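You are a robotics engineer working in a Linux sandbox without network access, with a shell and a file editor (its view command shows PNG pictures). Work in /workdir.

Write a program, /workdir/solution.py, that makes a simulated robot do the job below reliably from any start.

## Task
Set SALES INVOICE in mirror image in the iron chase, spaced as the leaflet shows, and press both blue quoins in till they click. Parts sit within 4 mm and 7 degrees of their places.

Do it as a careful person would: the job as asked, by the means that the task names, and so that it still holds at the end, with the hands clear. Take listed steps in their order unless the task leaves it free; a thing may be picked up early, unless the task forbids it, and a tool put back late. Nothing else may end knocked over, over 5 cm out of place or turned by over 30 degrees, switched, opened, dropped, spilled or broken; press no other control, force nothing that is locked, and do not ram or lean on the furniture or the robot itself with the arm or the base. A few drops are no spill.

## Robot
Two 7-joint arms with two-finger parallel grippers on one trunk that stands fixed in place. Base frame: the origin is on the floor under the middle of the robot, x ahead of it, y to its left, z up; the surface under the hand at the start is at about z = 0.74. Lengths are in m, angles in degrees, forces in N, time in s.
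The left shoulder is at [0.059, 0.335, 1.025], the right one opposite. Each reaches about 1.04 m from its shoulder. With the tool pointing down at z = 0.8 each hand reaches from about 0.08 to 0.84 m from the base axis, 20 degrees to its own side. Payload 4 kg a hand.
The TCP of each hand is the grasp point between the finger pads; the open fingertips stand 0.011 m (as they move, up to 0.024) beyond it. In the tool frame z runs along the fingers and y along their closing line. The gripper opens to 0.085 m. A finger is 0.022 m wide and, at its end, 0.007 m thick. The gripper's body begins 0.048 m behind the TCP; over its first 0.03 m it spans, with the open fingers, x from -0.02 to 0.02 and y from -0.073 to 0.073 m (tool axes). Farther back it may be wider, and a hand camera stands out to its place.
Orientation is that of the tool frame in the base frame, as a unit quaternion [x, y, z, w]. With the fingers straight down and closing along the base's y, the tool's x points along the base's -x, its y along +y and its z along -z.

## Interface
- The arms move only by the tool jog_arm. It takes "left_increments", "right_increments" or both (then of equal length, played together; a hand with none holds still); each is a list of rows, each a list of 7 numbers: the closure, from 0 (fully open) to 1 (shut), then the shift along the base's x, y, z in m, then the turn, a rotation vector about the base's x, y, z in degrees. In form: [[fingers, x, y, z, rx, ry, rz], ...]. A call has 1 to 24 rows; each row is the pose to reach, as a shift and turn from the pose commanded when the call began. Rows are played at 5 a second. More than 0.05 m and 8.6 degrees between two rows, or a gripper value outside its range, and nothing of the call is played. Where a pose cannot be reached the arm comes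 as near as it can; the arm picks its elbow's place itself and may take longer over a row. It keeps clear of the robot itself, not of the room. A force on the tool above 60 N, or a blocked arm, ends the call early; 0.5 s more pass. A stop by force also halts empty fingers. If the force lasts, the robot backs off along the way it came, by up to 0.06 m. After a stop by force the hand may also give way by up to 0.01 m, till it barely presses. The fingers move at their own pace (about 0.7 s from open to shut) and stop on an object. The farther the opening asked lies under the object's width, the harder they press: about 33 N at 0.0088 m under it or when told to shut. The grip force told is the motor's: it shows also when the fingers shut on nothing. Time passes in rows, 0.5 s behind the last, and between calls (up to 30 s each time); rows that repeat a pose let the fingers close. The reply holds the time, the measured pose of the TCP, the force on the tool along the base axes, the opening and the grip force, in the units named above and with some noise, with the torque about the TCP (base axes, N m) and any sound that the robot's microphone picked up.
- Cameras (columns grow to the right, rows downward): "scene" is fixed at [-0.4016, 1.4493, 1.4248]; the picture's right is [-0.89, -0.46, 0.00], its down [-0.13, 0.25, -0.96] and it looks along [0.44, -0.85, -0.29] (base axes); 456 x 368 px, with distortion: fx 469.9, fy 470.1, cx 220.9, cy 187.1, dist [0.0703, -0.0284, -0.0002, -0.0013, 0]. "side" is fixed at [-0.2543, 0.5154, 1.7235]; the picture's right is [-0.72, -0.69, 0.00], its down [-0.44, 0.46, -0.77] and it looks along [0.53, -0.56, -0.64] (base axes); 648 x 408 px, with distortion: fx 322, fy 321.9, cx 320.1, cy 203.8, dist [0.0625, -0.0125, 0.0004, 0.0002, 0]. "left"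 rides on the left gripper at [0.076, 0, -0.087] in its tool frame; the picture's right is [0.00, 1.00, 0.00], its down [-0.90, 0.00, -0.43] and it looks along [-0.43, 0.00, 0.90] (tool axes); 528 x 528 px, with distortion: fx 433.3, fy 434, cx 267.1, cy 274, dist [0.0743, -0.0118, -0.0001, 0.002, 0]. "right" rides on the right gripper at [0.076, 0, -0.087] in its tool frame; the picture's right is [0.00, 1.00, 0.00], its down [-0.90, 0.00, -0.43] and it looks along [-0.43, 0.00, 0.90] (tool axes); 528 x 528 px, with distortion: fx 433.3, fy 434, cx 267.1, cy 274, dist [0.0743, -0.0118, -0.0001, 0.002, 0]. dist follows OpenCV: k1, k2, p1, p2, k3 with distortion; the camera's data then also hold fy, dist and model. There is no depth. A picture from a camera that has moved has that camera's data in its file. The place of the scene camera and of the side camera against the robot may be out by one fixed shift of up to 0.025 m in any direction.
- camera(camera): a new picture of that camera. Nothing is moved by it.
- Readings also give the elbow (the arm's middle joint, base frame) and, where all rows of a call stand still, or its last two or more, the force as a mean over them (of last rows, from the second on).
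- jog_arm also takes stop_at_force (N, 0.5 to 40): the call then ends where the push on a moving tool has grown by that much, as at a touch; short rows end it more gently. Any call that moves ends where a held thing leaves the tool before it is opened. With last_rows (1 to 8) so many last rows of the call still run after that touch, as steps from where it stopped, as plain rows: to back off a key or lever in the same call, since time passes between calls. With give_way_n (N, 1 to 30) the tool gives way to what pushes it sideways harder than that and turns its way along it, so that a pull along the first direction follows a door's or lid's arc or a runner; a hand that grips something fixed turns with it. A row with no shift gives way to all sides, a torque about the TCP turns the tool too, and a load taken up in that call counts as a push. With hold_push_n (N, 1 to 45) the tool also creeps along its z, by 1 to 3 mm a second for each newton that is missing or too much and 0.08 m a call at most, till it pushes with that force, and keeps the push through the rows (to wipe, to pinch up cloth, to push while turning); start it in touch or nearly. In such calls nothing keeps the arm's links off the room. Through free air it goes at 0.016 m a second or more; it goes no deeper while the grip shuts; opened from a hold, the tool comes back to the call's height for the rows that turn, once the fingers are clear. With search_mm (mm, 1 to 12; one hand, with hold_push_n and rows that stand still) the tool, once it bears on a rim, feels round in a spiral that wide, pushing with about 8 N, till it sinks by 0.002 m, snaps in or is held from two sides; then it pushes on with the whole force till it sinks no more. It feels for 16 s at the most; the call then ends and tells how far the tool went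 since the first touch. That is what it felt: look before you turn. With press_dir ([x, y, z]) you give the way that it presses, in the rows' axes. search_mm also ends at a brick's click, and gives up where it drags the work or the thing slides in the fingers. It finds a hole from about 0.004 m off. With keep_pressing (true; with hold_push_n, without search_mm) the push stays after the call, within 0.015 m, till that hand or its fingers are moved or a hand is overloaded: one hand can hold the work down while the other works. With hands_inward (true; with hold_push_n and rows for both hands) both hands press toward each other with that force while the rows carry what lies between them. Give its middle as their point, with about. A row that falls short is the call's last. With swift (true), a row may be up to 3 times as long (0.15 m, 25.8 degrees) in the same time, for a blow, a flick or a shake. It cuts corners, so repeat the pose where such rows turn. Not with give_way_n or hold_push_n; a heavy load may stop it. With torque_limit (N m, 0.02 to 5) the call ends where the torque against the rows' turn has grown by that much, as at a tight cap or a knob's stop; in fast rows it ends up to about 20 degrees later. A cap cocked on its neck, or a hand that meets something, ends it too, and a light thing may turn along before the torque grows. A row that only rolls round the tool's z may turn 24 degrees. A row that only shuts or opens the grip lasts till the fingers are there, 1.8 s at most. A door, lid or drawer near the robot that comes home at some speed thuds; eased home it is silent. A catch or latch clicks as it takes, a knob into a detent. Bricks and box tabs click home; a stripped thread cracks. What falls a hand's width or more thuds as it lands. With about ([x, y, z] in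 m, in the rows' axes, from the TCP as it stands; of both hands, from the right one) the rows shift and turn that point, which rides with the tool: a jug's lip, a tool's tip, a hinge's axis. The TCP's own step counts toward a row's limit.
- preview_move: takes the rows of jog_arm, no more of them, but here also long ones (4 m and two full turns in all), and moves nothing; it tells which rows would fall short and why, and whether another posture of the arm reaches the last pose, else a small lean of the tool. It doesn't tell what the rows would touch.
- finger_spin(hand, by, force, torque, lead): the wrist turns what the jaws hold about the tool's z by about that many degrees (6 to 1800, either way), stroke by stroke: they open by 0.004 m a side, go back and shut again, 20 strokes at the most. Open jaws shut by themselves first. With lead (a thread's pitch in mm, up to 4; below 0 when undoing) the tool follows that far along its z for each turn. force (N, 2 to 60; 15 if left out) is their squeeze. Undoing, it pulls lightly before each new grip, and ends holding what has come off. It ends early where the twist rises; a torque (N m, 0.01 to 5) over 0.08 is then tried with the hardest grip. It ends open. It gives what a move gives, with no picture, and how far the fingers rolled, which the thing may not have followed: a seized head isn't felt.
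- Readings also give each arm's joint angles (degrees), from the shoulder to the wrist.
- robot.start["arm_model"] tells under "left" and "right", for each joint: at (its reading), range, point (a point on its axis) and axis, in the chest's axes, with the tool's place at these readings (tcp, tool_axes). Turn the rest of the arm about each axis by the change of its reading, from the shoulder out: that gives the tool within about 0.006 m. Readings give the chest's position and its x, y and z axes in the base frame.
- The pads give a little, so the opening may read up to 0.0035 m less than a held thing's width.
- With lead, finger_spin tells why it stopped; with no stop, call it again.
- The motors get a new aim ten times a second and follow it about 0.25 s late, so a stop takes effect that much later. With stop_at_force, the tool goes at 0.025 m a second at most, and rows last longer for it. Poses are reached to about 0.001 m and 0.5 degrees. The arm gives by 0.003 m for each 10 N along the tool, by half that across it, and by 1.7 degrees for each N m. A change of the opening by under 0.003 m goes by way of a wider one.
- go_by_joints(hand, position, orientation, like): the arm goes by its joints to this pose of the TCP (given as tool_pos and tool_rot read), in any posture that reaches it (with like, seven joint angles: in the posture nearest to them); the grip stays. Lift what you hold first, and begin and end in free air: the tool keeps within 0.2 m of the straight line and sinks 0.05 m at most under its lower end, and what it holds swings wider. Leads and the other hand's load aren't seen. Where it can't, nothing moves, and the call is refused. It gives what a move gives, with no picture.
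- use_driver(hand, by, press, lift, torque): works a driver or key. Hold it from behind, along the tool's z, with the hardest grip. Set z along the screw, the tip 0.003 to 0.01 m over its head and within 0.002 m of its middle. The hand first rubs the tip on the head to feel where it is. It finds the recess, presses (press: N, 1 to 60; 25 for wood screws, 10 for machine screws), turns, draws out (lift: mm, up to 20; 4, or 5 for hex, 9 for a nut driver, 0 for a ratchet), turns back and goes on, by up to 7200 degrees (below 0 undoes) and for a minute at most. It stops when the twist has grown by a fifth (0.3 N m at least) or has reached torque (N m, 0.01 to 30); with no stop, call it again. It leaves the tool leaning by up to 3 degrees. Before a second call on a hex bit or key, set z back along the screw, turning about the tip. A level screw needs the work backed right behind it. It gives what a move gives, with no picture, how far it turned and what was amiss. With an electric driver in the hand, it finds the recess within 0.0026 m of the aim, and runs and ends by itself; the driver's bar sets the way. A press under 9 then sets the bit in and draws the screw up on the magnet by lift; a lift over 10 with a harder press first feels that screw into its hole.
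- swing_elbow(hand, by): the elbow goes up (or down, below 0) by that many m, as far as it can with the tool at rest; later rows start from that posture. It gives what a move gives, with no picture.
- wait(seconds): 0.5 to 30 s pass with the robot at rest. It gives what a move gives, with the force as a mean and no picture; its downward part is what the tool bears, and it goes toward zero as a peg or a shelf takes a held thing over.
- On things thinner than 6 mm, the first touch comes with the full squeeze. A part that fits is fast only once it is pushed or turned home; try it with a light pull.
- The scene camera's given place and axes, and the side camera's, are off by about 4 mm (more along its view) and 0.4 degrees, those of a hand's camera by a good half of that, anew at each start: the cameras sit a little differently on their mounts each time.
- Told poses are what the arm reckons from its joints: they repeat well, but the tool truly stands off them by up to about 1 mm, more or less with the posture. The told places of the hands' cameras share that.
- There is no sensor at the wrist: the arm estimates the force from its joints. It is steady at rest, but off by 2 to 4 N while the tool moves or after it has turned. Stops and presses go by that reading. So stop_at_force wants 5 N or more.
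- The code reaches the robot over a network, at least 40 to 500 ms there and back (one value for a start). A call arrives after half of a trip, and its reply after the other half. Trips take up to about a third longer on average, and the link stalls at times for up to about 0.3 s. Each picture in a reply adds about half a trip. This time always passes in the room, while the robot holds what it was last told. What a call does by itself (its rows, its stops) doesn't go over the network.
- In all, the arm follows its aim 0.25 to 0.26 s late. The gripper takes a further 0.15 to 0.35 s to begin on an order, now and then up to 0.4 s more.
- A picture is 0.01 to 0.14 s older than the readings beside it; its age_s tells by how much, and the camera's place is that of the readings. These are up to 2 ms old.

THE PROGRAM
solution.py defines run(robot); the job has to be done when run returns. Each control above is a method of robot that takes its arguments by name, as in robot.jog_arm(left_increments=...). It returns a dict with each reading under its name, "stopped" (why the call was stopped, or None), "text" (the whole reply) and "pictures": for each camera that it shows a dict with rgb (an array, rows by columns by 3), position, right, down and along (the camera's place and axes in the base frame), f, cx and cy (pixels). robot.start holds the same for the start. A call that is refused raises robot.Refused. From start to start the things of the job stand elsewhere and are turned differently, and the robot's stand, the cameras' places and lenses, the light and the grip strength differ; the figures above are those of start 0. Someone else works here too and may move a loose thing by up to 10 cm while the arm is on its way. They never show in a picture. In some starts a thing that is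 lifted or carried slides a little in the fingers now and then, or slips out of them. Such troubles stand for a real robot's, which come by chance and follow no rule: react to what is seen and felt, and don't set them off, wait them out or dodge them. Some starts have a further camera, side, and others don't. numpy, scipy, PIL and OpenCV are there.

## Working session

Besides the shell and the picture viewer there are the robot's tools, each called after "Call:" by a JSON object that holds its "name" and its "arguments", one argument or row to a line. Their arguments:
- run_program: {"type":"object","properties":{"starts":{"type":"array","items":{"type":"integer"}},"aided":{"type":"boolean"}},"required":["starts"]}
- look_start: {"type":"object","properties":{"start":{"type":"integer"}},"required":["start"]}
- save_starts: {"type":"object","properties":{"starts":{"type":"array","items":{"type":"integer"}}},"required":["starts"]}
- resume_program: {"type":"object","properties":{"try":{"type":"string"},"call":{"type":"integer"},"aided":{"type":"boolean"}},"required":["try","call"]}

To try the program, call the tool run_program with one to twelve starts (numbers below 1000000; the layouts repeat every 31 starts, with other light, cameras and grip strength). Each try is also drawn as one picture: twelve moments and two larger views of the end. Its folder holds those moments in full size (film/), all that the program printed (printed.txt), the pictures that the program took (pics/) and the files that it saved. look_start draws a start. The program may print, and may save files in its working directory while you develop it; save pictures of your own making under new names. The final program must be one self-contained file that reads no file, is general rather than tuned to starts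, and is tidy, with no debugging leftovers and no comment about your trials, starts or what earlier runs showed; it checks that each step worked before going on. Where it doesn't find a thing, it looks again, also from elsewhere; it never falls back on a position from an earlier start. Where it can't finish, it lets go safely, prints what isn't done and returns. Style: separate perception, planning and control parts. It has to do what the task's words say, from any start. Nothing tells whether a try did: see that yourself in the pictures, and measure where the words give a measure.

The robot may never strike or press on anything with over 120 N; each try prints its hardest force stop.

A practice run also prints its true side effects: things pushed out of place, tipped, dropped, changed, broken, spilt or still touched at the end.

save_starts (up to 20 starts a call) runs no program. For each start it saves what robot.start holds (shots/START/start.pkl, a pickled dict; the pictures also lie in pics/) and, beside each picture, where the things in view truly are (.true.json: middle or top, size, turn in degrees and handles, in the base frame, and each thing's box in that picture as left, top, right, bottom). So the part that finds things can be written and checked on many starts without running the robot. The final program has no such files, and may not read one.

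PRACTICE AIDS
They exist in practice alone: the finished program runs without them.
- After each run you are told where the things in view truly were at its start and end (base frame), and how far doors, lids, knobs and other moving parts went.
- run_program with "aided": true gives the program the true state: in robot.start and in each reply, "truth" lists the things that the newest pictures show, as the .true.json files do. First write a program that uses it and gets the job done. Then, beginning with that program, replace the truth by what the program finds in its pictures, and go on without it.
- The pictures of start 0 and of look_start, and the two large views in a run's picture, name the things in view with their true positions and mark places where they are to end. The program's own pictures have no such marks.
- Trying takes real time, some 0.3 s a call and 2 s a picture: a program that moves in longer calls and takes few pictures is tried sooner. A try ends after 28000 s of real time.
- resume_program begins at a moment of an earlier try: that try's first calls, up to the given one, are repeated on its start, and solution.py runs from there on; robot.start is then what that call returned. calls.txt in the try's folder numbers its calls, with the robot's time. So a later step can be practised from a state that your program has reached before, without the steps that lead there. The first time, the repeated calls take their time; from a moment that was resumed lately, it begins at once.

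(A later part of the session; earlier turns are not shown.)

```bash
cd /workdir; cat src/d_scene.py src/e_planning.py
```

```text
class Scene:
    """What is known of the table: the fixed things, the loose parts and, by slot, the parts that are set."""
    SURE = 0.62              # certainty from which a measured part counts as seen

    def __init__(self):
        self.chart = Chart()
        self.chase = self.last_found = None
        self.leaflet = self.clutter = self.unknown = Boxes()
        self.area = np.zeros_like(self.chart.cover, bool)
        self.loose, self.forme = [], {}

    @property
    def fixtures(self):
        return CHASE_SHAPE.at(self.chase) + self.leaflet

    def forme_shape(self, but=None):
        """The parts that are set, in the chase's frame."""
        return joined(part.shape for part in self.forme.values() if part is not but)

    def obstacles(self, but=None):
        return (self.fixtures + self.clutter + self.unknown + self.forme_shape(but).at(self.chase)
                + joined(part.shape for part in self.loose if part is not but))

    def near_chase(self, point, within):
        return (abs(transform(inv(self.chase), point) - CHASE_MIDDLE) < abs(CHASE_MIDDLE) + within)[:2].all()

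    def survey(self, views):
        """Find the fixed things and all loose parts in views of the whole table. False if the chase isn't found."""
        if self.chase is None and not self._find_fixtures(views):
            return False
        chart = self.chart = Chart()
        fixed = chart.footprint(self.fixtures.grown(4 * MM))
        chart.draw(views, self.fixtures)
        bulky = cv2.morphologyEx(np.uint8(np.isin(chart.cover, (GREY, BLUE)) & ~fixed), cv2.MORPH_CLOSE, disc(25))
        bulky &= cv2.morphologyEx(bulky | ((chart.cover == UNSEEN) & ~fixed), cv2.MORPH_OPEN, disc(61))
        self.area = ~fixed & (cv2.dilate(bulky, disc(25)) == 0)
        coarse = cv2.resize(np.float32(bulky), None, fx=0.05, fy=0.05, interpolation=cv2.INTER_AREA) > 0.3
        rim = np.argwhere((coarse & (cv2.erode(np.uint8(coarse), None) == 0)).T) * 20 + 9.5
        self.clutter = Boxes([chart.pose(cell, 0, 0.03) for cell in rim], [(0.01, 0.01, 0.035)] * len(rim))
        self.loose = [part for part in self.loose if not self.is_charted(part)]
        self._explain(views)
        return True

    def _find_fixtures(self, views):
        chart, (width, depth, _) = Chart(), CHASE_PLATE.halves[0] / (2 * MM)
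        chart.draw(views, Boxes())
        score, cell, yaw = chart.find_fixture(stencil(width, depth, 3), True, range(-130, -49, 2))
        guess = chart.pose(cell, yaw, CHASE_FLOOR_Z - TABLE_Z) @ frame(-CHASE_MIDDLE)
        chase, share = fit_edges(views, CHASE_OUTLINE, guess, (10, 10, 0, 0, 0, 3), CHASE_SHAPE)
        dev("chase found", round(score, 2), round(share, 2), (chase[:3, 3] / MM).round(1))  # DEV
        if score < 0.9 or share < 0.15:
            return False
        foot = np.pad(np.ones((104, 15), np.float32), ((3, 3), (4, 0)), constant_values=-1)
        beside = ~chart.footprint(CHASE_SHAPE.at(chase))
        score, cell, yaw = chart.find_fixture(foot / foot.size, beside, range(-20, 21))
        dev("leaflet", round(score, 2), yaw)  # DEV
        if score < 0.4:
            return False
        self.chase, self.leaflet = chase, LEAFLET_SHAPE.at(chart.pose(cell, yaw, 0) @ frame(-0.022 * X))
        return True

    def is_charted(self, part):
        """Whether the part stands upright on the open table, where the chart can tell what it is."""
        return part.stands_on(TABLE_Z) and self.area[self.chart.footprint(part.shape)].mean() > 0.9

    def update(self, view, afresh_at=None):
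        """Take a new view into the chart. What stands at the given point is identified anew."""
        def still_known(part):
            return (np.mean(self.chart.cover[self.chart.footprint(part.shape)] == TABLE) < 0.4
                    and (afresh_at is None or norm(part.pose[:2, 3] - afresh_at[:2]) > 0.025))

        fallen = [part for part in self.loose if not self.is_charted(part)]
        hiding = self.fixtures + self.forme_shape().at(self.chase) + joined(part.shape for part in fallen).grown(3 * MM)
        self.chart.draw([view], hiding)
        self.loose = [part for part in self.loose if part in fallen or still_known(part)]
        self._explain([view])

    def revisit(self, part, view):
        """The parts that a close view shows in this one's stead: whatever stands in its place, and new ones of its
        kind. Among close neighbours the chart can't single a part out; the last search is then believed."""
        known = list(self.loose)
        self.update(view, afresh_at=part.pose[:3, 3])
        fresh = [one for one in self.loose
                 if one not in known and (one.kind is part.kind or distance(one.pose, part.pose) < 0.02)]
        if not fresh and part is self.last_found:
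            fitted = measured(view, part, self.fixtures + joined(one.shape for one in self.loose))
            self.add(fitted if fitted.certainty > self.SURE else part, searched=True)
            return [self.last_found]
        return fresh

    def _explain(self, views):
        """Name the blobs of the chart that no known part accounts for; the rest stay as unknown things."""
        chart = self.chart
        for _ in range(3):
            known = chart.footprint(joined(part.shape for part in self.loose).grown(5 * MM))
            blobs = chart.blobs((chart.cover >= GREY) & self.area & ~known)
            guesses = [views and chart.identify(cells) for cells in blobs]
            parts = [guess and confirmed(guess, views) for guess in guesses]
            self.loose += filter(None, parts)
            if not any(parts):
                break
        rectangles = [cv2.minAreaRect(cells) for cells, part in zip(blobs, parts) if not part]
        self.unknown = Boxes([chart.pose(middle, yaw, 0.015) for middle, _, yaw in rectangles],
                             [(a * MM / 2, b * MM / 2, 0.015) for _, (a, b), _ in rectangles])

    def add(self, part, searched=False):
        self.loose.append(part)
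        self.last_found = part if searched else None
        if self.is_charted(part):
            self.chart.cover[self.chart.footprint(part.shape)] = part.kind.colour
        self._explain([])

    def remove(self, part):
        self.loose.remove(part)
        self.chart.cover[self.chart.footprint(part.shape.grown(8 * MM))] = TABLE
        self._explain([])

    def register(self, view, hidden=Boxes(), trust=0.3):
        """Shift the view so that the chase in it lies where it is known to be; the camera learns from that.

        Height is hard to tell from one view, so it is corrected only as far as the view is trusted.
        """
        shape = CHASE_SHAPE + self.forme_shape().grown(MM)
        in_sight = view.shows(transform(self.chase, CHASE_OUTLINE.points), shape.at(self.chase) + hidden)
        edges_each_way = abs(CHASE_OUTLINE.tangents[in_sight, :2]).sum(0).min()
        seen, share = fit_edges([view], CHASE_OUTLINE, self.chase, (5, 5, 5, 0, 0, 1.5), shape, hidden)
        dev("register", self, seen, share, edges_each_way)  # DEV
        if share > 0.5 and edges_each_way > 25:
            error = transform(seen, CHASE_MIDDLE) - transform(self.chase, CHASE_MIDDLE)
            view.camera.offset = view.camera.offset - trust * error
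            seen = shifted(seen, (trust - 1) * error[2] * Z)
            view.move(self.chase @ inv(fit_edges([view], CHASE_OUTLINE, seen, (2, 2, 0, 0, 0, 0.5), shape, hidden)[0]))

    def remeasure(self, view, slots):
        """Measure the parts in these slots anew. Returns the slots whose parts were seen to stand in the chase."""
        seen = set()
        for slot in slots:
            part = self.forme[slot]
            neighbours = self.forme_shape(but=part)
            dark_gaps = neighbours.grown(1.5 * MM).at(frame(-8 * MM * Z))
            others = (CHASE_SHAPE + neighbours.grown(-0.5 * MM) + dark_gaps).at(self.chase)
            found = measured(view, Part(part.kind, self.chase @ part.pose), others)
            dev("measured", view, self, slot, found, others)  # DEV
            if found.certainty > self.SURE:
                part.pose = inv(self.chase) @ found.pose
                seen.add(slot)
        return seen

    def search(self, views, kind, near, radius):
        parts = self.loose + [Part(part.kind, self.chase @ part.pose) for part in self.forme.values()]
        found = search(views, kind, near, radius, self.fixtures + self.clutter, parts)
        dev("search", views, found, near, radius, self.fixtures + self.clutter, parts)  # DEV
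        return found


# ======================================================================================================
# Planning
# ======================================================================================================

HOVER = 0.05                 # height above the table at which parts are carried and looked at
TRAVEL_OPENING = 0.06
TABLE_TOP = Boxes([frame((0.6, 0, TABLE_Z - 0.05))], [(0.6, 1.0, 0.05)])


class Reach:
    """Which tool poses an arm can take with its elbow up and a little out.

    `failures` are poses at which a step went wrong; after two of them, the neighbourhood is avoided.
    """

    def __init__(self, start, name):
        model = start["arm_model"][name]
        chest = frame(start["chest position"], np.transpose(start["chest axes"]))
        points = transform(chest, [*model["point"], model["tcp"]])[1::2]
        self.shoulder, self.side = points[0], np.sign(points[0, 1])
        self.upper, self.fore, self.hand = norm(np.diff(points, axis=0), axis=1)
        self.failures = []

    def elbow(self, tool, swivel=np.radians(30)):
        """Where the elbow is for this pose of the tool, and by how much the arm could stretch further."""
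        to_wrist = tool[:3, 3] - self.hand * tool[:3, 2] - self.shoulder
        span, ahead = norm(to_wrist), unit(to_wrist)
        out = unit(np.cross(Z, ahead))
        along = (self.upper ** 2 - self.fore ** 2 + span ** 2) / (2 * span)
        aside = np.cos(swivel) * np.cross(ahead, out) + self.side * np.sin(swivel) * out
        return (self.shoulder + along * ahead + np.sqrt(max(self.upper ** 2 - along ** 2, 0)) * aside,
                self.upper + self.fore - span)

    def allows(self, tool, in_passing=False):
        """A pose to work at must leave more room to the joints' limits than one that is only passed."""
        elbow, spare = self.elbow(tool)
        if not (0.006 if in_passing else 0.014) < spare < 0.49:
            return False
        forearm = unit(tool[:3, 3] - self.hand * tool[:3, 2] - elbow)
        bend, hinge = angle_between(forearm, tool[:3, 2]), np.cross(tool[:3, 2], forearm)
        roll = signed_angle(hinge, tool[:3, 1], tool[:3, 2])
        if abs(signed_angle(np.cross(forearm, elbow - self.shoulder), hinge, forearm)) > 125:
            return False
        if in_passing:
            return abs(roll) < 170 and 10 < bend < 119
        failed = sum(distance(tool, pose) < 0.02 and norm(rotation_between(tool, pose)) < 12 for pose in self.failures)
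        return abs(roll) < 160 and 18 < bend < 113 and failed < 2


def lean(tool):
    """Rotation vector, in degrees, that tips the tool from straight down to where it points."""
    return unit(np.cross(-Z, tool[:3, 2])) * angle_between(tool[:3, 2], -Z)


def heading(tool):
    """The tool's turn about the vertical, apart from its lean."""
    return signed_angle(Y, Rotation.from_rotvec(-lean(tool), degrees=True).apply(tool[:3, 1]), Z)


def tool_pose(position, yaw=0.0, tip=np.zeros(3)):
    return frame(position) @ turn(unit(tip), norm(tip)) @ turn(Z, yaw) @ TOOL_DOWN


def glide(start, end, step=0.04, long_way=False, count=1):
    """Evenly spaced tool poses after the start up to the end, turning the short or the long way round."""
    first, last = (np.array([*pose[:3, 3], heading(pose), *lean(pose)]) for pose in (start, end))
    change = last - first
    change[3] = wrapped(change[3]) - 360 * long_way * np.sign(wrapped(change[3]))
    count = int(np.ceil(max(norm(change[:3]) / step, (abs(change[3]) + 0.6 * norm(change[4:])) / 8,
                            norm(change[4:]) / 6, count)))
    return [tool_pose(at[:3], at[3], at[4:]) for at in np.linspace(first, first + change, count + 1)[1:]]


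def route(reach, start, end, moving, obstacles):
    """Tool poses that take the moving boxes from the start to the end clear of the obstacles, or None."""
    def drawn_in(pose, back, up):
        return shifted(pose, back * unit((reach.shoulder - pose[:3, 3]) * (1, 1, 0)) + up * Z)

    obstacles += TABLE_TOP
    margin = min(0.008, *(moving.at(pose).gap(obstacles) - MM for pose in (start, end)))
    detours = [(0, 0), (0.015, 0.03), (0.06, 0.02), (0.12, 0.04), (0.2, 0.1)]
    for out, back in sorted(itertools.product(detours, repeat=2), key=np.sum):
        a, b = drawn_in(start, *out), drawn_in(end, *back)
        for long_way in (False, True):
            path = glide(start, a, count=0) * any(out) + glide(a, b, long_way=long_way) + glide(b, end) * any(back)
            if (all(reach.allows(pose, in_passing=True) for pose in path[1:])
                    and all(moving.at(pose).gap(obstacles) > margin for pose in path)):
                return path
    return None


def hover_over(tool, floor=TABLE_Z):
    return shifted(tool, (TABLE_Z + HOVER - floor) * Z)


def reaches(hand, tool, floor=TABLE_Z):
    return hand.reach.allows(tool) and hand.reach.allows(hover_over(tool, floor))


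def has_room(tool, opening, obstacles, floor=TABLE_Z):
    return (hand_boxes(opening).at(tool).gap(obstacles + TABLE_TOP, 2 * MM) > 1.5 * MM
            and hand_boxes(opening).at(shifted(tool, 0.015 * Z)).gap(obstacles, 2 * MM) > 1.5 * MM
            and hand_boxes(TRAVEL_OPENING).at(hover_over(tool, floor)).gap(obstacles, 7 * MM) > 6 * MM)


@dataclass
class Grasp:
    tool: np.ndarray
    width: float
    opening: float           # of the fingers on their way down
    cost: float
    askew: bool = False      # the pads don't meet the part's sides squarely


def lean_cost(degrees):
    return degrees / 12 + np.minimum(degrees, 35) ** 3 / 10000


def grasp_frames(part):
    """For each way of closing the fingers on the part from above: a tool frame in the middle of the part's
    body, and the body's length, width and height in that frame."""
    body = part.kind.body.at(part.pose)
    axes, size = part.pose[:3, :3].T, 2 * body.halves[0]
    upright = np.argmax(abs(axes[:, 2]))
    up = axes[upright] * np.sign(axes[upright, 2])
    for (across, along), sign in itertools.product(itertools.permutations({0, 1, 2} - {upright}), (1, -1)):
        if size[across] < 0.07:
            closing = sign * axes[across]
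            yield (frame(body.poses[0, :3, 3], np.column_stack([np.cross(up, closing), closing, -up])),
                   size[along], part.kind.size[across], size[upright])


def top_grasps(part, askew_too=False):
    """Ways to take a part by its top edge, so that the fingers stay above its future neighbours; best first."""
    frames = list(grasp_frames(part))
    attitudes = [(pitch, 0) for pitch in range(-55, 56, 5)]
    attitudes += itertools.product(range(-50, 51, 10), (-10, 10, -18, 18, -25, 25, -32, 32) * askew_too)
    attitudes = [(lean_cost(np.hypot(pitch, roll)) + abs(roll) / 2, pitch, roll) for pitch, roll in attitudes]
    options = [(effort + abs(offset) / 0.02 + 1.5 * (width > length) + tightness, index, pitch, roll, offset, depth, room)
               for index, (_, length, width, _) in enumerate(frames)
               for offset in (0, -0.004, 0.004, -0.014, 0.014, -0.028, 0.028, -0.042, 0.042, -0.058, 0.058)
               if abs(offset) <= max(length / 2 - 0.012, 0)
               for effort, pitch, roll in attitudes
               for depth, room, tightness in ((0.007, 0.006, 0), (0.007, 0.0035, 2), (0.005, 0.0025, 4))]
    for cost, index, pitch, roll, offset, depth, room in sorted(options):
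        (middle, _, width, height), slope = frames[index], np.sin(np.radians(pitch))
        depth += width / 2 * np.sin(np.radians(abs(roll))) - 0.004 * abs(slope)
        tool = (middle @ frame((offset + PAD_HALF_WIDTH * slope, 0, depth - height / 2)) @ turn(X, roll)
                @ turn(Y, pitch) @ frame(-fingertip_reach(width) * Z))
        yield Grasp(tool, width, width + 2 * room, cost, roll != 0)


def turning_grasps(part):
    """Slanting ways to take a part by its middle, with which it can be given a quarter turn; best first."""
    options = [Grasp(middle @ turn(Y, sign * pitch) @ frame((depth - fingertip_reach(width)) * Z), width,
                     width + 0.012, abs(pitch - 45) / 10 + (0.004 - depth) / 0.003)
               for middle, _, width, _ in grasp_frames(part) for sign in (1, -1) for pitch in (35, 45, 55)
               for depth in (0.004, 0.002, 0, -0.002, -0.004, -0.006)]
    return sorted(options, key=lambda grasp: grasp.cost)


@dataclass
class Transfer:
    """One hand takes a part with a grasp and brings it to a goal: in the chase, or on the table for a new grip."""
    hand: "Hand"
    part: Part
    grasp: Grasp
    goal: np.ndarray
    final: bool


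def goal_costs(goals, grip):
    """For goals (pairs of a part's pose and a cost): the poses, the tool's poses and the whole costs; best first."""
    poses = np.reshape([pose for pose, _ in goals], (-1, 4, 4))
    tools = poses @ inv(grip)
    leans = angle_between(tools[:, :3, 2], -Z)
    costs = lean_cost(leans) + [cost for _, cost in goals]
    return [(poses[i], tools[i], costs[i]) for i in np.argsort(costs) if leans[i] < 57]


def plan_transfer(hands, scene, part, grasps, goals, final=False, limit=np.inf):
    """The cheapest way to bring the part to one of the goals, or None."""
    around = scene.obstacles(but=part)
    at_goal, floor = (scene.leaflet, CHASE_FLOOR_Z) if final else (around, TABLE_Z)
    best = None
    for grasp in grasps:
        if grasp.cost >= limit:
            break
        able = [hand for hand in hands if reaches(hand, grasp.tool)]
        for hand in able if able and has_room(grasp.tool, grasp.opening, around) else ():
            way = 2 * distance(hand.pose, hover_over(grasp.tool)) + norm(rotation_between(hand.pose, grasp.tool)) / 180
            fetching = grasp.cost + way + (way > 0.04)
            for goal, tool, cost in goal_costs(goals, inv(grasp.tool) @ part.pose):
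                if fetching + cost >= limit:
                    break
                if reaches(hand, tool, floor) and has_room(tool, grasp.opening, at_goal, floor):
                    best, limit = Transfer(hand, part, grasp, goal, final), fetching + cost
    return best


def table_goals(scene, part, attitude):
    """Free spots before the chase where the part can lie with the same side up as in the attitude, best so turned."""
    around, kind = scene.obstacles(but=part), part.kind
    spots = sorted(itertools.product(np.arange(0.34, 0.56, 0.02), np.arange(-0.39, 0.31, 0.03)),
                   key=lambda spot: norm(np.subtract(spot, (0.47, 0))))
    height, goals = TABLE_Z + kind.bounds.at(attitude).extents()[0, 2], []
    for yaw in (0, 45, -45, 90, -90, 135, -135, 180):
        axes = turn(Z, yaw) @ frame(axes=attitude[:3, :3])
        poses = (frame((*spot, height)) @ axes for spot in spots)
        free = (pose for pose in poses if kind.bounds.at(pose).gap(around) > 0.028)
        cost = min(norm(rotation_between(axes @ symmetry, attitude)) for symmetry in kind.symmetries) / 30
        goals += [(pose, cost + rank / 2) for rank, pose in enumerate(itertools.islice(free, 0, 20, 4))]
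    return goals


def plan_setting(hands, scene, part, slot):
    """The next transfer that gets the part toward the slot: straight there, or to a handier pose on the table."""
    place = scene.chase @ slot.pose
    if not part.stands_on(TABLE_Z):
        return plan_righting(hands, scene, part, place)
    direct = [(place @ symmetry, 0) for symmetry in part.kind.symmetries]
    handy = part.pose[0, 3] < scene.chase[0, 3] - 0.15
    return (plan_transfer(hands, scene, part, top_grasps(part), direct, True, limit=30 if handy else 16)
            or plan_transfer(hands, scene, part, top_grasps(part, True), table_goals(scene, part, place)))


def plan_righting(hands, scene, part, place):
    """A transfer that lays a fallen part on a free spot of the table, if possible a quarter turn nearer to upright."""
    turns_left = np.array([0, 1, 1, 1, 1, 2] if part.kind.size[1] < 0.07 else [0, 1, 1, 2, 2, 2])
    ups = RESTING[:, 2, :3]
    now = np.argmax(ups @ part.pose[2, :3])
    better = RESTING[(turns_left < turns_left[now]) & (abs(ups @ ups[now]) < 0.5)]
    if ups[now] @ part.pose[2, :3] > 0.996 and len(better):
        goals = [goal for attitude in better for goal in table_goals(scene, part, place @ attitude)]
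        if plan := plan_transfer(hands, scene, part, turning_grasps(part), goals):
            return plan
    return plan_transfer(hands, scene, part, top_grasps(part, True), table_goals(scene, part, place @ RESTING[now]))


def plan_putting_down(hand, scene):
    """A pose on a free spot of the table for what the hand holds, turned as little as may be; or None."""
    load, around = hand.load, scene.obstacles()
    now = hand.pose @ load.pose
    for resting in RESTING[np.argsort(-RESTING[:, 2, :3] @ now[2, :3])]:
        change = now @ inv(resting)
        attitude = turn(Z, np.degrees(np.arctan2(change[1, 0] - change[0, 1], change[0, 0] + change[1, 1]))) @ resting
        for goal, tool, _ in goal_costs(table_goals(scene, load, attitude), load.pose):
            if reaches(hand, tool) and has_room(tool, hand.opening + 0.012, around):
                return goal
    return None


@dataclass
class Insertion:
    """Tool poses at which a held part is lowered and to which it is slid, and the ways it is then pressed."""
    lowered: np.ndarray
    near: np.ndarray
    presses: list


def plan_insertion(scene, slot, goal, grip, width):
    """The part goes down beside its neighbours till the fingertips are just above them, and is slid up to them.

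    It is pressed against those that it surely overlaps in height; from any others it keeps a little distance.
    """
    goal, ways, body = inv(scene.chase) @ goal, np.diag(slot.inward)[:2], slot.kind.body
    solids, tool = CHASE_SHAPE + scene.forme_shape(), goal @ inv(grip)
    packed = CHASE_SHAPE + joined(other.kind.body.at(other.pose) for other in scene.forme)
    asides = [-MM * np.array(steps) @ ways for steps in sorted(itertools.product(range(3, 13), repeat=2), key=sum)]
    aside = max(asides, key=lambda by: body.at(shifted(goal, by + 0.008 * Z)).gap(solids, enough=3 * MM))
    hand = hand_boxes(width + 0.004) + finger_boxes(width - 0.004)
    sweep = hand.at(shifted(tool, aside)) + hand.at(shifted(tool, 0.002 * slot.inward))
    height = next((h for h in np.arange(1, 25, 0.25) * MM if sweep.at(frame(h * Z)).gap(solids) > 1.4 * MM), 0.025)
    gaps, presses = np.zeros(3), []
    for way in ways:
        tilt_error = 0.02 * abs(way @ goal[:3, :3]) @ slot.kind.size
        overlaps = body.grown(-2 * MM).at(shifted(goal, (height + tilt_error - MM) * Z + 0.005 * way)).gap(packed) < 0
        gaps += (1.6 if overlaps else 2.2) * MM * way
        presses += [scene.chase[:3, :3] @ way] * int(overlaps)
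    dev("aside", aside / MM, "height", round(height / MM, 1), len(presses))  # DEV
    return Insertion(*(scene.chase @ shifted(tool, height * Z + by) for by in (aside, -gaps)), presses)


def plan_view(hands, scene, point, earlier=(), backs=(0.09, 0.15), slants=(0, 35)):
    """A hand and a tool pose from which its camera sees the point, from another side than in the earlier views."""
    around, options = scene.obstacles() + TABLE_TOP, []
    for hand, yaw, tip, nod, back in itertools.product(hands, range(0, 360, 30), (0, 15, 30), (0, 20), backs):
        outward = unit((point - hand.reach.shoulder) * (1, 1, 0))
        tool = tool_pose(point, yaw, tip * np.cross(outward, Z)) @ turn(Y, -nod) @ frame(-back * Z)
        sight = unit((tool @ CAMERA_MOUNT)[:3, 3] - point)
        slant = angle_between(sight, Z)
        novelty = min([75] + [angle_between(sight, unit(view.origin - point)) for view in earlier])
        options.append(((tip + nod) / 15 + 20 * abs(back - backs[0]) + 3 * distance(hand.pose, tool)
                        + abs(wrapped(yaw - heading(hand.pose))) / 120 + abs(slant - np.clip(slant, *slants)) / 4
                        - novelty / 6, hand, tool))
    return next(((hand, tool) for _, hand, tool in sorted(options, key=lambda option: option[0])
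                 if hand.reach.allows(tool) and hand_boxes(TRAVEL_OPENING).at(tool).gap(around) > 0.01), None)


def plan_touch(hands, part, around):
    """A hand and a tool pose, as upright as may be, with the shut fingertips on the middle of the part's top."""
    above = part.pose[:3, 3] + Z
    point = above - part.shape.hit(above, -Z[None])[0] * Z
    square = heading(next(grasp_frames(part))[0])
    for tip, yaw in itertools.product(range(0, 61, 5), (90, -90, 0, 180)):
        for hand in sorted(hands, key=lambda hand: distance(hand.pose, part.pose)):
            outward = unit((point - hand.reach.shoulder) * (1, 1, 0))
            tool = tool_pose(point, square + yaw, tip * np.cross(outward, Z)) @ frame(-fingertip_reach(0) * Z)
            tool = shifted(tool, (point[2] - finger_boxes(0).at(tool).corners()[..., 2].min()) * Z)
            if reaches(hand, tool) and has_room(tool, 0, around.grown(-MM)):
                return hand, tool
    return None


def plan_freeing(scene, part):
    """A shift that gives a part that can't be gripped more room, and brings it nearer to the robot."""
    around = scene.obstacles(but=part)
    beside = around[around.corners()[..., 2].max(1) > part.shape.corners()[..., 2].min() + 3 * MM]
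    return max((0.025 * turn(Z, yaw)[:3, 0] for yaw in range(0, 360, 15)),
               key=lambda by: sum(part.shape.at(frame(share * by)).gap(beside) for share in (0.3, 0.6, 1)) - by[0] / 3)


def survey_stations(reach, shift):
    """Tool poses from which one hand's camera sees its half of the table."""
    columns = np.linspace(0.02, 0.46, 4) if reach.side > 0 else np.linspace(-0.58, -0.16, 4)
    for x, tip, ys in ((0.42, 15, columns), (0.66, -10, columns[::-1])):
        for y in ys:
            position = np.array([x, y, TABLE_Z + 0.28]) + shift
            outward = reach.side * signed_angle(X, (position - reach.shoulder) * (1, 1, 0), Z)
            yield tool_pose(position, reach.side * max(0, outward + 5), tip * Y)


def rest_pose(reach):
    return tool_pose(reach.shoulder * (1, 1, 0) + (0.4, reach.side * 0.16, TABLE_Z + 0.16), reach.side * 90)
```

```bash
cd /workdir; cat src/f_control.py
```

```text
# ======================================================================================================
# Control
# ======================================================================================================

class Setback(Exception):
    """A step didn't work; it may be tried again."""


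class Lost(Setback):
    """A part isn't where it should be; it is probably near the point."""

    def __init__(self, why, kind, point):
        super().__init__(f"the {kind.name} {why}")
        self.kind, self.point = kind, point


class Hand:
    """One arm with its gripper and camera. `load` is the part that it holds, in the tool frame."""
    MOST_ROWS = 24
    EASY_POSTURE = (-40, 29, -25, 95, 15, 60, 98)

    def __init__(self, robot, name):
        self.robot, self.name = robot, name
        self.reach, self.reply = Reach(robot.start, name), robot.start
        self.closure, self.load, self.held_width = 0.0, None, 0.0
        self.camera = self.view = self.told_at_view = None

    @property
    def told_pose(self):
        axes = Rotation.from_quat(self.reply[self.name + "_tool_rot"]).as_matrix()
        return frame(self.reply[self.name + "_tool_pos"], axes)

    @property
    def pose(self):
        """The tool's pose, in the same reckoning as the last view."""
        return self.view.tool @ inv(self.told_at_view) @ self.told_pose if self.view else self.told_pose

    @property
    def opening(self):
        return self.reply[self.name + "_opening"]

    def call(self, control, **arguments):
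        try:
            return getattr(self.robot, control)(**arguments)
        except self.robot.Refused as refusal:
            raise Setback(f"{control} was refused: {refusal}") from refusal

    def picture(self):
        return self.call("camera", camera=self.name)["pictures"][self.name]

    def look(self):
        self.view, self.told_at_view = View(self.picture(), self.camera, self.opening), self.told_pose
        return self.view

    def rows(self, path, opening=None):
        if opening is not None:
            self.closure = float(np.clip(1 - opening / FULL_OPENING, 0, 1))
        now = self.pose
        return {self.name + "_increments": [[self.closure, *map(float, pose[:3, 3] - now[:3, 3]),
                                             *map(float, rotation_between(now, pose))] for pose in path]}

    def follow(self, path, opening=None, **options):
        """Move through the poses, with these options of jog_arm. True if the end was reached."""
        while path:
            path = glide(self.pose, path[0], step=0.048) + path[1:]
            start, stretch, path = self.pose, path[:self.MOST_ROWS], path[self.MOST_ROWS:]
            self.reply = self.call("jog_arm", **self.rows(stretch, opening), **options)
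            if self.load and (self.opening < self.held_width - 0.007 or "left the tool" in str(self.reply["stopped"])):
                load, self.load = self.load, None
                behind = min(0.05, distance(start, self.pose)) * unit((start - self.pose)[:3, 3])
                self.set_opening(TRAVEL_OPENING)
                raise Lost("slipped out of the fingers", load.kind, (self.pose @ load.pose)[:3, 3] + behind)
            if self.reply["stopped"] or distance(self.pose, stretch[-1]) > 0.01:
                return False
        return True

    def go(self, pose, step=0.04, **how):
        return self.follow(glide(self.pose, pose, step), **how)

    def shift(self, by, step=0.02, **how):
        return self.go(shifted(self.pose, by), step, **how)

    @property
    def joints(self):
        return np.array(self.reply[self.name + "_joint angles"])

    @property
    def flipped(self):
        """Whether the shoulder or the wrist has gone over into a posture that the planning doesn't reckon with."""
        return self.joints[1] < -20 or abs(self.joints[4]) > 145 or self.joints[5] < 0

    def rise(self):
        back = 0.05 * unit((self.reach.shoulder - self.pose[:3, 3]) * (1, 1, 0))
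        return self.shift(back + (TABLE_Z + 0.24 - self.pose[2, 3]) * Z) or self.pose[2, 3] > TABLE_Z + 0.17

    def untwist(self):
        """Go, high above the table, into a posture in which all joints are far from their limits."""
        pose = shifted(rest_pose(self.reach), 0.1 * Z)
        if self.pose[2, 3] > TABLE_Z + 0.2 or self.rise():
            self.reply = self.call("go_by_joints", hand=self.name, position=pose[:3, 3].tolist(),
                                   orientation=Rotation.from_matrix(pose[:3, :3]).as_quat().tolist(),
                                   like=list(self.EASY_POSTURE))

    def set_opening(self, opening):
        self.follow([self.pose] * 3, opening)

    def descend(self, pose, height, force, opening=None):
        """Come straight down onto the pose from this height above it. Returns how far above it the tool was stopped."""
        above = shifted(pose, height * Z)
        arrived = self.follow(glide(self.pose, above) + glide(above, pose, 0.005), opening, stop_at_force=force)
        dev("descend", self, pose, arrived)  # DEV
        short = (self.pose - pose)[2, 3]
        return 0 if arrived and short < 2.5 * MM else max(distance(self.pose, pose), 0.1 * MM)

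    def take(self, part, grasp):
        """Grip the part and lift it."""
        if self.descend(grasp.tool, 0.035, 8, grasp.opening) < 1.5 * MM:
            self.set_opening(grasp.width - 0.012)
            dev("grip", self, grasp)  # DEV
            if -0.005 < self.opening - grasp.width < (0.008 if grasp.askew else 0.0028 if part.kind.plain else 0.0014):
                self.load, self.held_width = Part(part.kind, inv(grasp.tool) @ part.pose), grasp.width
                self.shift(HOVER * Z)
                return
            self.set_opening(max(grasp.opening, self.opening + 0.004))
        self.reach.failures.append(grasp.tool)
        self.shift(HOVER * Z)
        raise Lost("was not between the fingers", part.kind, part.pose[:3, 3])

    def press_against(self, ways):
        """Press the held part sideways onto its neighbours, and ease off, so that the arm doesn't spring when it lets go."""
        aim = shifted(self.pose, 2.2 * MM * sum(ways))
        self.go(aim, MM)
        pressed, lag = self.pose, (aim - self.pose)[:3, 3]
        self.shift(-sum(way * (max(way @ lag, 0) + 0.9 * MM) for way in ways), MM)
        dev("pressed", lag / MM, "eased", (self.pose - pressed)[:3, 3] / MM)  # DEV

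    def let_go(self, room):
        """Open the fingers by this much, and wider only once they are above the part."""
        self.load = None
        self.set_opening(self.opening + room)
        self.shift(0.015 * Z)
        self.shift(0.035 * Z, step=0.01, opening=max(TRAVEL_OPENING, self.opening))

    def lower_and_let_go(self):
        self.shift((TABLE_Z - self.pose[2, 3]) * Z, 0.005, stop_at_force=6)
        self.let_go(0.006)

    def drag(self, tool, by):
        """Put the shut fingertips on a part at this tool pose, and draw it along under a light push."""
        self.go(shifted(tool, 0.012 * Z), 0.008, opening=0)
        self.go(shifted(tool, -0.002 * Z), 0.002, stop_at_force=5)
        self.follow([self.pose] * 4 + glide(self.pose, shifted(self.pose, by), 0.002), hold_push_n=7,
                    press_dir=[0, 0, -1])
        dev("drag", self, tool, by)  # DEV
        self.shift(0.006 * Z - 1.5 * MM * unit(by), 0.002)
        self.shift(HOVER * Z)

    def push_knob(self, tool, force):
        """Push down with the shut fingertips from this tool pose. True if a click was heard."""
        self.go(shifted(tool, 0.008 * Z), 0.008, opening=0)
        self.go(shifted(tool, -(0.005 + 0.0003 * force) * Z), 0.002, stop_at_force=force)
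        dev("press", self, tool)  # DEV
        heard = self.reply["text"]
        self.shift(HOVER * Z)
        return any(sound in heard + self.reply["text"] for sound in ("snap", "click"))


def move_together(hands, poses):
    """Move both open hands straight to their poses at once, high above the table."""
    count = max(len(glide(hand.pose, pose)) for hand, pose in zip(hands, poses))
    while count > 0:
        rows = {}
        for hand, pose in zip(hands, poses):
            path = glide(hand.pose, pose, count=count) + [pose]
            rows.update(hand.rows(path[:min(count + 1, Hand.MOST_ROWS)], FULL_OPENING))
        reply = hands[0].call("jog_arm", **rows)
        for hand in hands:
            hand.reply = reply
        count -= Hand.MOST_ROWS
```

```bash
cd /workdir; cat src/g_job.py; awk 'length>120{print FILENAME":"FNR": "length}' src/*.py; cat dev/hooks.py
```

```text
# ======================================================================================================
# The job
# ======================================================================================================

class Job:
    MOST_TRIES = 20
    FOUND = 0.7              # score from which a search has found its part

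    def __init__(self, robot):
        self.hands = [Hand(robot, name) for name in ("left", "right")]
        self.scene, self.slots = Scene(), leaflet_layout()
        self.unchecked, self.locked = set(), set()           # slots
        self.tries = Counter()

    def do(self):
        for hand in self.hands:
            if abs(hand.joints - hand.EASY_POSTURE).max() > 100:
                self.attempt(hand.untwist)
        while self.scene.chase is None:
            self.survey()
        for hand in self.hands:
            self.attempt(self.calibrate, hand)
        while step := self.next_step():
            self.tries[step] += 1
            if self.tries[step] > self.MOST_TRIES:
                raise Setback("one step has failed too often")
            self.attempt(*step)

    def empty_slots(self):
        return [slot for slot in self.slots if slot not in self.scene.forme]

    def next_step(self):
        """What to do next, and for which slot or hand; None when all is done."""
        scene, empty = self.scene, self.empty_slots()
        in_the_way = [part.kind for part in scene.loose if scene.near_chase(part.pose[:3, 3], 0.03)]
        askew = [slot for slot in self.slots if slot in scene.forme and self.tries[self.nudge, slot] < 3
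                 and not self.locked and not slot.holds(scene.forme[slot].pose, 3.2 * MM, 5)]
        steps = ([(self.put_down, hand) for hand in self.hands if hand.load]
                 + [(self.set, slot) for slot in empty if slot.kind in in_the_way]
                 + [(self.check, slot) for slot in self.slots[::-1] if slot in self.unchecked]
                 + [(self.nudge, slot) for slot in askew]
                 + [(self.set, slot) for slot in empty]
                 + [(self.lock, slot) for slot in self.slots if slot.kind in QUOINS and slot not in self.locked])
        return steps[0] if steps else None

    def attempt(self, action, *arguments):
        """True if the action worked. A part that got lost in it is looked for."""
        try:
            action(*arguments)
        except Setback as setback:
            print("Setback:", setback)
            if isinstance(setback, Lost):
                self.attempt(self.recover, setback.kind, setback.point)
            return False
        return True

    def finish(self):
        """Set down whatever is still held, take the hands away, and tell what isn't done."""
        for hand in self.hands:
            if hand.load:
                self.attempt(hand.lower_and_let_go)
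            if self.scene.chase is not None and not self.attempt(self.move, hand, rest_pose(hand.reach)):
                self.attempt(hand.rise)
        for slot in self.slots:
            part = self.scene.forme.get(slot)
            if part is None or slot in self.unchecked or not slot.holds(part.pose, 4 * MM, 7):
                print(f"Not done: the {slot.kind.name} is not in its place.")
            elif slot.kind in QUOINS and slot not in self.locked:
                print(f"Not done: the {slot.kind.name} has not clicked.")

    # ---- moving about

    def travel(self, hand, pose):
        for other in self.hands:
            if other is not hand and distance(other.pose, rest_pose(other.reach)) > 0.05:
                self.move(other, rest_pose(other.reach))
        self.move(hand, pose)
        if hand.flipped:
            self.attempt(hand.untwist)
            self.move(hand, pose)

    def move(self, hand, pose):
        moving = hand_boxes(hand.opening) + hand.load.shape if hand.load else hand_boxes(TRAVEL_OPENING)
        path = route(hand.reach, hand.pose, pose, moving, self.scene.obstacles())
        if path is None or not hand.follow(path + [pose], None if hand.load else TRAVEL_OPENING):
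            hand.reach.failures.append(pose)
            self.attempt(hand.untwist)
            raise Setback("the hand didn't get through" if path else "there is no clear way")

    def reach_for(self, part, around):
        """Bring a hand over a part that its fingertips are to touch. Returns the hand and the tool's pose for that."""
        plan = plan_touch(self.hands, part, around)
        if plan is None:
            raise Setback(f"there is no way to touch the {part.kind.name}")
        hand, tool = plan
        self.travel(hand, hover_over(tool))
        self.scene.register(hand.look())
        return plan

    # ---- looking

    def survey(self):
        """Look over the whole table, each time from other places."""
        number = self.tries[self.survey] = self.tries[self.survey] + 1
        if number > 6:
            raise Setback("looking over the table again doesn't help")
        if self.scene.chase is not None:
            for hand in self.hands:
                self.move(hand, rest_pose(hand.reach))
        shift = np.array([(0, 0, 0), (-0.02, 0.05, -0.02), (-0.04, -0.05, 0)][(number - 1) % 3])
        pictures = {hand: [] for hand in self.hands}
        for poses in zip(*(survey_stations(hand.reach, shift) for hand in self.hands)):
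            move_together(self.hands, poses)
            for hand in self.hands:
                pictures[hand].append(hand.picture())
        for hand in self.hands:
            hand.camera = hand.camera or Camera(pictures[hand])
        self.scene.survey([View(shot, hand.camera, FULL_OPENING) for hand in self.hands for shot in pictures[hand]])

    def calibrate(self, hand):
        """Learn from a look at the chase what this arm's reckoning is out by."""
        if plan := plan_view([hand], self.scene, transform(self.scene.chase, CHASE_MIDDLE)):
            self.travel(*plan)
            self.scene.register(hand.look(), trust=1)

    def look_at(self, point, earlier=(), **how):
        plan = plan_view(self.hands, self.scene, point, earlier, **how)
        if plan is None:
            raise Setback("a place can't be looked at")
        self.travel(*plan)
        view = plan[0].look()
        if self.scene.near_chase(point, 0.05):
            self.scene.register(view)
        return view

    def find(self, kind):
        """The loose parts of this kind. If none is known, look at doubtful things, then over the whole table."""
        scene = self.scene

        def found():
            return [part for part in scene.loose if part.kind is kind]

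        for again in (False, True):
            if again and not found():
                self.survey()
            surplus = (Counter(part.kind for part in scene.loose)
                       - Counter(slot.kind for slot in self.empty_slots()))
            for pose in [part.pose for part in scene.loose if surplus[part.kind]] + list(scene.unknown.poses):
                if not found() and plan_view(self.hands, scene, pose[:3, 3]):
                    view = self.look_at(pose[:3, 3])
                    scene.update(view, afresh_at=pose[:3, 3])
                    if again and not found() and scene.search([view], kind, pose[:3, 3], 0.03).certainty > self.FOUND:
                        self.recover(kind, pose[:3, 3])
        if not found():
            raise Lost("was not found on the table", kind, transform(scene.chase, CHASE_MIDDLE))
        return found()

    def recover(self, kind, point):
        """Look from several sides for a part that has gone astray near the point, and note how it lies."""
        scene, point = self.scene, np.array([*point[:2], TABLE_Z + 0.02])
        if scene.near_chase(point, 0.05):
            self.unchecked |= set(scene.forme)
        views = []
        for _ in range(3):
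            views.append(self.look_at(point, views, backs=(0.2, 0.15, 0.1)))
            part = scene.search(views[-1:], kind, point, 0.13)
            if part.certainty > self.FOUND:
                break
        views = views[-1:]
        for radius in (0.08, 0.05, 0.03):
            views.append(self.look_at(part.pose[:3, 3], views[1:], slants=(35, 45)))
            part = scene.search(views, kind, part.pose[:3, 3], radius)
        if part.certainty < self.FOUND:
            raise Setback(f"the {kind.name} is not to be seen there")
        if kind in LETTERS.values() and part.pose[2, 2] > 0.995:
            part = confirmed(part, views, scene.fixtures + scene.forme_shape().at(scene.chase)) or part
        if not any(self.adopt(part, slot) for slot in self.empty_slots()[:1]):
            scene.add(part, searched=True)

    def adopt(self, part, slot):
        """Count a part as set if it stands near enough to the slot to be nudged home."""
        pose = inv(self.scene.chase) @ part.pose
        if part.kind is slot.kind and part.stands_on(CHASE_FLOOR_Z) and slot.holds(pose, 0.014, 30):
            self.scene.forme[slot] = Part(part.kind, pose)
        return slot in self.scene.forme

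    def check(self, slot):
        """Look whether a set part stands in the chase, and at the same time as many others as are in sight."""
        scene, views = self.scene, []
        point = (scene.chase @ slot.pose)[:3, 3]
        while slot in self.unchecked and len(views) < 3:
            views.append(self.look_at((point + transform(scene.chase, CHASE_MIDDLE)) / 2, views))
            self.unchecked -= scene.remeasure(views[-1], [other for other in self.slots if other in self.unchecked])
        if slot in self.unchecked:
            self.unchecked.remove(slot)
            del scene.forme[slot]
            part = scene.search(views, slot.kind, point, 0.02)
            if part.certainty < self.FOUND or not self.adopt(part, slot):
                raise Lost("doesn't stand in its place", slot.kind, point)

    def check_level(self, slot):
        """From one side, a long part that has an end on the wall only seems to be off its place: look from two."""
        scene, views = self.scene, []
        point = (scene.chase @ slot.pose)[:3, 3]
        for _ in range(2):
            views.append(self.look_at(point, views, slants=(30, 45)))
        assumed = scene.forme.pop(slot)
        part = scene.search(views, slot.kind, point, 0.012)
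        if part.certainty > self.FOUND and part.pose[2, 3] > point[2] + 5 * MM:
            raise Lost("doesn't lie flat in the chase", slot.kind, point)
        scene.forme[slot] = assumed

    # ---- setting

    def approach(self, slot):
        """Bring a hand over a part for this slot and have a close look at it. Returns the planned transfer."""
        scene, part = self.scene, None
        for _ in range(5):
            parts = [part] if part else self.find(slot.kind)
            plans = [plan_setting(self.hands, scene, one, slot) for one in parts]
            if not any(plans):
                self.free(parts[0])
            plan = min(filter(None, plans), key=lambda plan: (plan.part.stands_on(TABLE_Z), not plan.final,
                                                              plan.grasp.cost - 5 * plan.part.certainty))
            above = hover_over(plan.grasp.tool)
            if part and distance(plan.hand.pose, above) < 0.012 and norm(rotation_between(plan.hand.pose, above)) < 10:
                return plan
            self.travel(plan.hand, above)
            if not scene.is_charted(plan.part):
                return plan
            fresh = scene.revisit(plan.part, plan.hand.look())
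            if not fresh:
                raise Lost("is no longer where it was", slot.kind, plan.part.pose[:3, 3])
            part = next((one for one in fresh
                         if one.kind is slot.kind and distance(one.pose, plan.part.pose) < 0.02), None)
        raise Setback(f"the {slot.kind.name} doesn't stay in sight")

    def free(self, part):
        """Draw a part that can't be gripped away from what hems it in; it then has to be looked for again."""
        by = plan_freeing(self.scene, part)
        hand, tool = self.reach_for(part, self.scene.obstacles(but=part))
        self.scene.remove(part)
        hand.drag(tool, by)
        raise Lost("had to be drawn free", part.kind, part.pose[:3, 3] + by)

    def set(self, slot):
        """Bring a part into the slot, or a step nearer to that."""
        plan = self.approach(slot)
        dev("plan", slot, plan)  # DEV
        hand, grasp = plan.hand, plan.grasp
        self.scene.remove(plan.part)
        hand.take(plan.part, grasp)
        if slot.kind.plain and not grasp.askew and abs(hand.opening - grasp.width) > 1.3 * MM:
            hand.load.pose = hand.load.pose @ turn(Y, 90)
            raise Setback(f"the {slot.kind.name} lay on another side than it seemed")
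        if plan.final:
            self.insert(hand, slot, plan.goal)
        else:
            self.put_down(hand, plan.goal)

    def put_down(self, hand, goal=None):
        goal = plan_putting_down(hand, self.scene) if goal is None else goal
        if goal is None:
            raise Setback("there is no free spot on the table")
        self.move(hand, hover_over(goal @ inv(hand.load.pose)))
        load = measured_in_hand(hand.look(), hand.load)
        dev("held", hand, load)  # DEV
        if load.certainty > Scene.SURE:
            hand.load = load
        tool = shifted(goal @ inv(hand.load.pose), 0.5 * MM * Z)
        arrived = hand.descend(tool, 0.03, 6) < 6 * MM
        if not arrived and "force" not in str(hand.reply["stopped"]):
            hand.reach.failures.append(tool)
            hand.shift(0.02 * Z)
            raise Setback(f"the {load.kind.name} didn't get down to the table")
        hand.let_go(0.012)
        if not arrived:
            raise Lost("touched down early", load.kind, goal[:3, 3])
        self.scene.add(Part(load.kind, goal))

    def insert(self, hand, slot, goal):
        scene, quoin = self.scene, slot.kind in QUOINS
        for _ in range(2):
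            self.move(hand, hover_over(goal @ inv(hand.load.pose), CHASE_FLOOR_Z))
            view = hand.look()
            load = measured_in_hand(view, hand.load)
            dev("held", hand, load)  # DEV
            if load.certainty < Scene.SURE:
                continue
            hand.load = load
            scene.register(view, load.shape.at(view.tool).grown(MM))
            insertion = plan_insertion(scene, slot, goal, load.pose, hand.held_width)
            short = hand.descend(insertion.lowered, (hand.pose - insertion.lowered)[2, 3] - 0.008, 12 if quoin else 7)
            if short < 3 * MM:
                break
            hand.shift(0.02 * Z)
        else:
            self.unchecked |= set(scene.forme)
            raise Setback(f"the {slot.kind.name} didn't go down into the chase")
        if not quoin:
            if short:
                hand.shift(1.5 * MM * Z)
            hand.go(shifted(insertion.near, bool(short) * (hand.pose - insertion.near)[2, 3] * Z), 0.002, stop_at_force=15)
            hand.press_against(insertion.presses)
        hand.let_go(0.0032)
        scene.forme[slot] = Part(slot.kind, inv(scene.chase) @ goal)
        scene.register(hand.look())
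        self.unchecked |= {slot}
        self.unchecked -= scene.remeasure(hand.view, [other for other in scene.forme if other is slot
                                                      or not other.holds(scene.forme[other].pose, MM, 3)])
        dev("set", hand.view, scene, slot)  # DEV

    def nudge(self, slot):
        """Draw a part that stands a little off its place up to its neighbours."""
        if slot.kind.long:
            self.check_level(slot)
        scene, part = self.scene, self.scene.forme[slot]
        hand, tool = self.reach_for(Part(part.kind, scene.chase @ part.pose), scene.obstacles(but=part))
        hand.drag(tool, scene.chase[:3, :3] @ ((slot.pose - part.pose)[:3, 3] + 2 * MM * slot.inward))
        part.pose = min((slot.pose @ symmetry for symmetry in slot.kind.symmetries), key=lambda pose: norm(pose - part.pose))
        self.unchecked.add(slot)

    def lock(self, slot):
        """Press the quoin's knob till it clicks."""
        scene, part = self.scene, self.scene.forme[slot]
        hand, tool = self.reach_for(Part(part.kind, scene.chase @ part.pose), scene.obstacles(but=part))
        clicked = hand.push_knob(tool, min(10 + 5 * self.tries[self.lock, slot], 30))
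        self.unchecked |= set(scene.forme)
        if not clicked:
            raise Setback(f"the {slot.kind.name} didn't click")
        self.locked.add(slot)


def run(robot):
    job = Job(robot)
    dev("job", job)  # DEV
    try:
        job.do()
    except Exception as trouble:                     # whatever it is, the hands have to let go and come away
        dev("trouble")  # DEV
        print("Giving up:", trouble)
    job.finish()
src/c_perception.py:207: 122
src/c_perception.py:428: 122
src/e_planning.py:139: 122
src/f_control.py:130: 125
src/g_job.py:303: 123
src/g_job.py:320: 125
import pickle, time, traceback
np.set_printoptions(suppress=True, linewidth=200, precision=1)
LOG = {"calls": [], "events": [], "text": []}
def say(*a):
    LOG["text"].append(" ".join(str(x) for x in a))
_print = print
def print(*a):
    say("PRINT", *a)
def _err(a, b):
    d = inv(a) @ b
    return np.r_[d[:3, 3] / MM, np.degrees(Rotation.from_matrix(d[:3, :3]).as_rotvec())].round(1)
def _draw(view, items, name):
    im = cv2.resize(np.clip(view.rgb[..., ::-1], 0, 255).astype("uint8"), None, fx=2, fy=2, interpolation=cv2.INTER_CUBIC)
    block = joined(s.at(p) for _, p, s, _ in items)
    for outline, pose, shape, col in items:
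        P = transform(pose, outline.points)
        for u, v in (view.project(P[view.shows(P, block)]) + 0.5) * 2 - 0.5:
            cv2.circle(im, (int(round(u)), int(round(v))), 1, col, -1)
    cv2.imwrite(f"o{len(LOG['calls']):03d}_{name}.jpg", im)
def dev(tag, *a):
    n = len(LOG["calls"])
    if tag == "job":
        LOG["job"] = a[0]
    elif tag == "plan":
        slot, p = a
        say(f"== {LOG['job'].slots.index(slot)} {slot.kind.name} {p.hand.name} final={p.final} at", (p.part.pose[:3, 3] / MM).round(1), "yaw", round(np.degrees(np.arctan2(p.part.pose[1, 0], p.part.pose[0, 0])), 1),
            "head", round(heading(p.grasp.tool)), "lean", lean(p.grasp.tool).round(), "w", round(p.grasp.width / MM, 1), "cost", round(p.grasp.cost, 1), "call", n, "t", p.hand.reply["time_s"])
        LOG["events"].append((tag, n, slot.kind.name, p.hand.name, p.part.pose, p.grasp.tool, p.goal, p.final))
    elif tag == "grip":
        say("   grip d", round((a[0].opening - a[1].width) / MM, 1))
    elif tag == "held":
        hand, load = a
        g0, g1, view = hand.load.pose, load.pose, hand.view
        say("   held", n, np.r_[(g1 - g0)[:3, 3] / MM, rotation_between(g0, g1)[1]].round(1), round(load.certainty, 2))
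        LOG["events"].append((tag, n, load.kind.name, g0, g1))
        _draw(view, [(load.kind.outline, view.tool @ g1, load.kind.shape, (0, 255, 0))], "held")
    elif tag == "register":
        scene, seen, share, vis = a
        say("   chase", n, _err(scene.chase, seen)[[0, 1, 2, 5]], round(share, 2), round(vis, 2))
    elif tag == "descend":
        hand, pose, ok = a
        say("   down", n, ok, ((hand.pose - pose)[:3, 3] / MM).round(1), np.round(hand.reply[hand.name + "_joint angles"]).astype(int))
    elif tag == "measured":
        view, scene, slot, found, others = a
        i, m = LOG["job"].slots.index(slot), colour_match(view, found, others)
        pose = inv(scene.chase) @ found.pose
        say("   meas", n, i, slot.kind.name[-6:], ((pose - slot.pose)[:2, 3] / MM).round(1), (slot.holds(pose, 0, 0), round(slot.angle, 1))[1], round(found.certainty, 2), m and round(m, 2))
        LOG["events"].append((tag, n, i, view.tool, found.pose, found.certainty, m))
    elif tag == "set":
        view, scene, slot = a
        _draw(view, [(CHASE_OUTLINE, scene.chase, CHASE_SHAPE, (0, 255, 255))] + [(p.kind.outline, scene.chase @ p.pose, p.kind.shape, (0, 255, 0)) for p in scene.forme.values()], "set")
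    elif tag == "search":
        views, p, near, radius, fixtures, parts = a
        for v in views:
            v.n = getattr(v, "n", n)
        say("   search", n, p.kind.name, len(views), (p.pose[:3, 3] / MM).round(1), p.pose[2, :3].round(2).tolist(), round(p.certainty, 2))
        LOG["events"].append((tag, n, [(v.n, v.tool) for v in views], p.kind.name, near, radius, (fixtures.poses, fixtures.halves), [(q.kind.name, q.pose) for q in parts], p.pose, p.certainty))
        _draw(views[-1], [(p.kind.outline, p.pose, p.kind.shape, (0, 255, 0))], "search")
    elif tag == "press":
        say("   press", n, ((a[0].pose - a[1])[:3, 3] / MM).round(1), a[0].reply[a[0].name + "_ft_force"], "lean", lean(a[1]).round())
    elif tag == "drag":
        say("   drag", n, ((a[0].pose - a[1])[:3, 3] / MM).round(1), "by", a[2] / MM, a[0].reply[a[0].name + "_ft_force"], "lean", lean(a[1]).round())
    elif tag == "trouble":
        say("PRINT", traceback.format_exc())
    else:
        say("  ", tag, *a)
class Spy:
    def __init__(self, robot):
        self._r, self.start, self.Refused = robot, robot.start, robot.Refused
    def __getattr__(self, name):
        def call(**kw):
            r = getattr(self._r, name)(**kw)
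            LOG["calls"].append((name, kw, {k: v for k, v in r.items() if k != "pictures"}))
            extra = [l for l in r["text"].split("\n") if l and not l.startswith(("left", "right", "chest", "time"))]
            if extra and name != "camera":
                say("   !", len(LOG["calls"]), name, " | ".join(extra)[:230])
            return r
        return call
_run = run
def run(robot):
    t = time.process_time()
    try:
        _run(Spy(robot))
    except Exception:
        say("PRINT", traceback.format_exc())
    finally:
        job = LOG.pop("job")
        LOG["cameras"] = {h.name: vars(h.camera) for h in job.hands if h.camera}
        LOG["chase"] = job.scene.chase
        pickle.dump(LOG, open("log.pkl", "wb"))
        open("log.txt", "w").write("\n".join(LOG["text"]) + "\n")
        _print("\n".join(l[6:] for l in LOG["text"] if l.startswith("PRINT"))[-500:], "\ncpu", round(time.process_time() - t), "set", len(job.scene.forme), "locked", len(job.locked))
```

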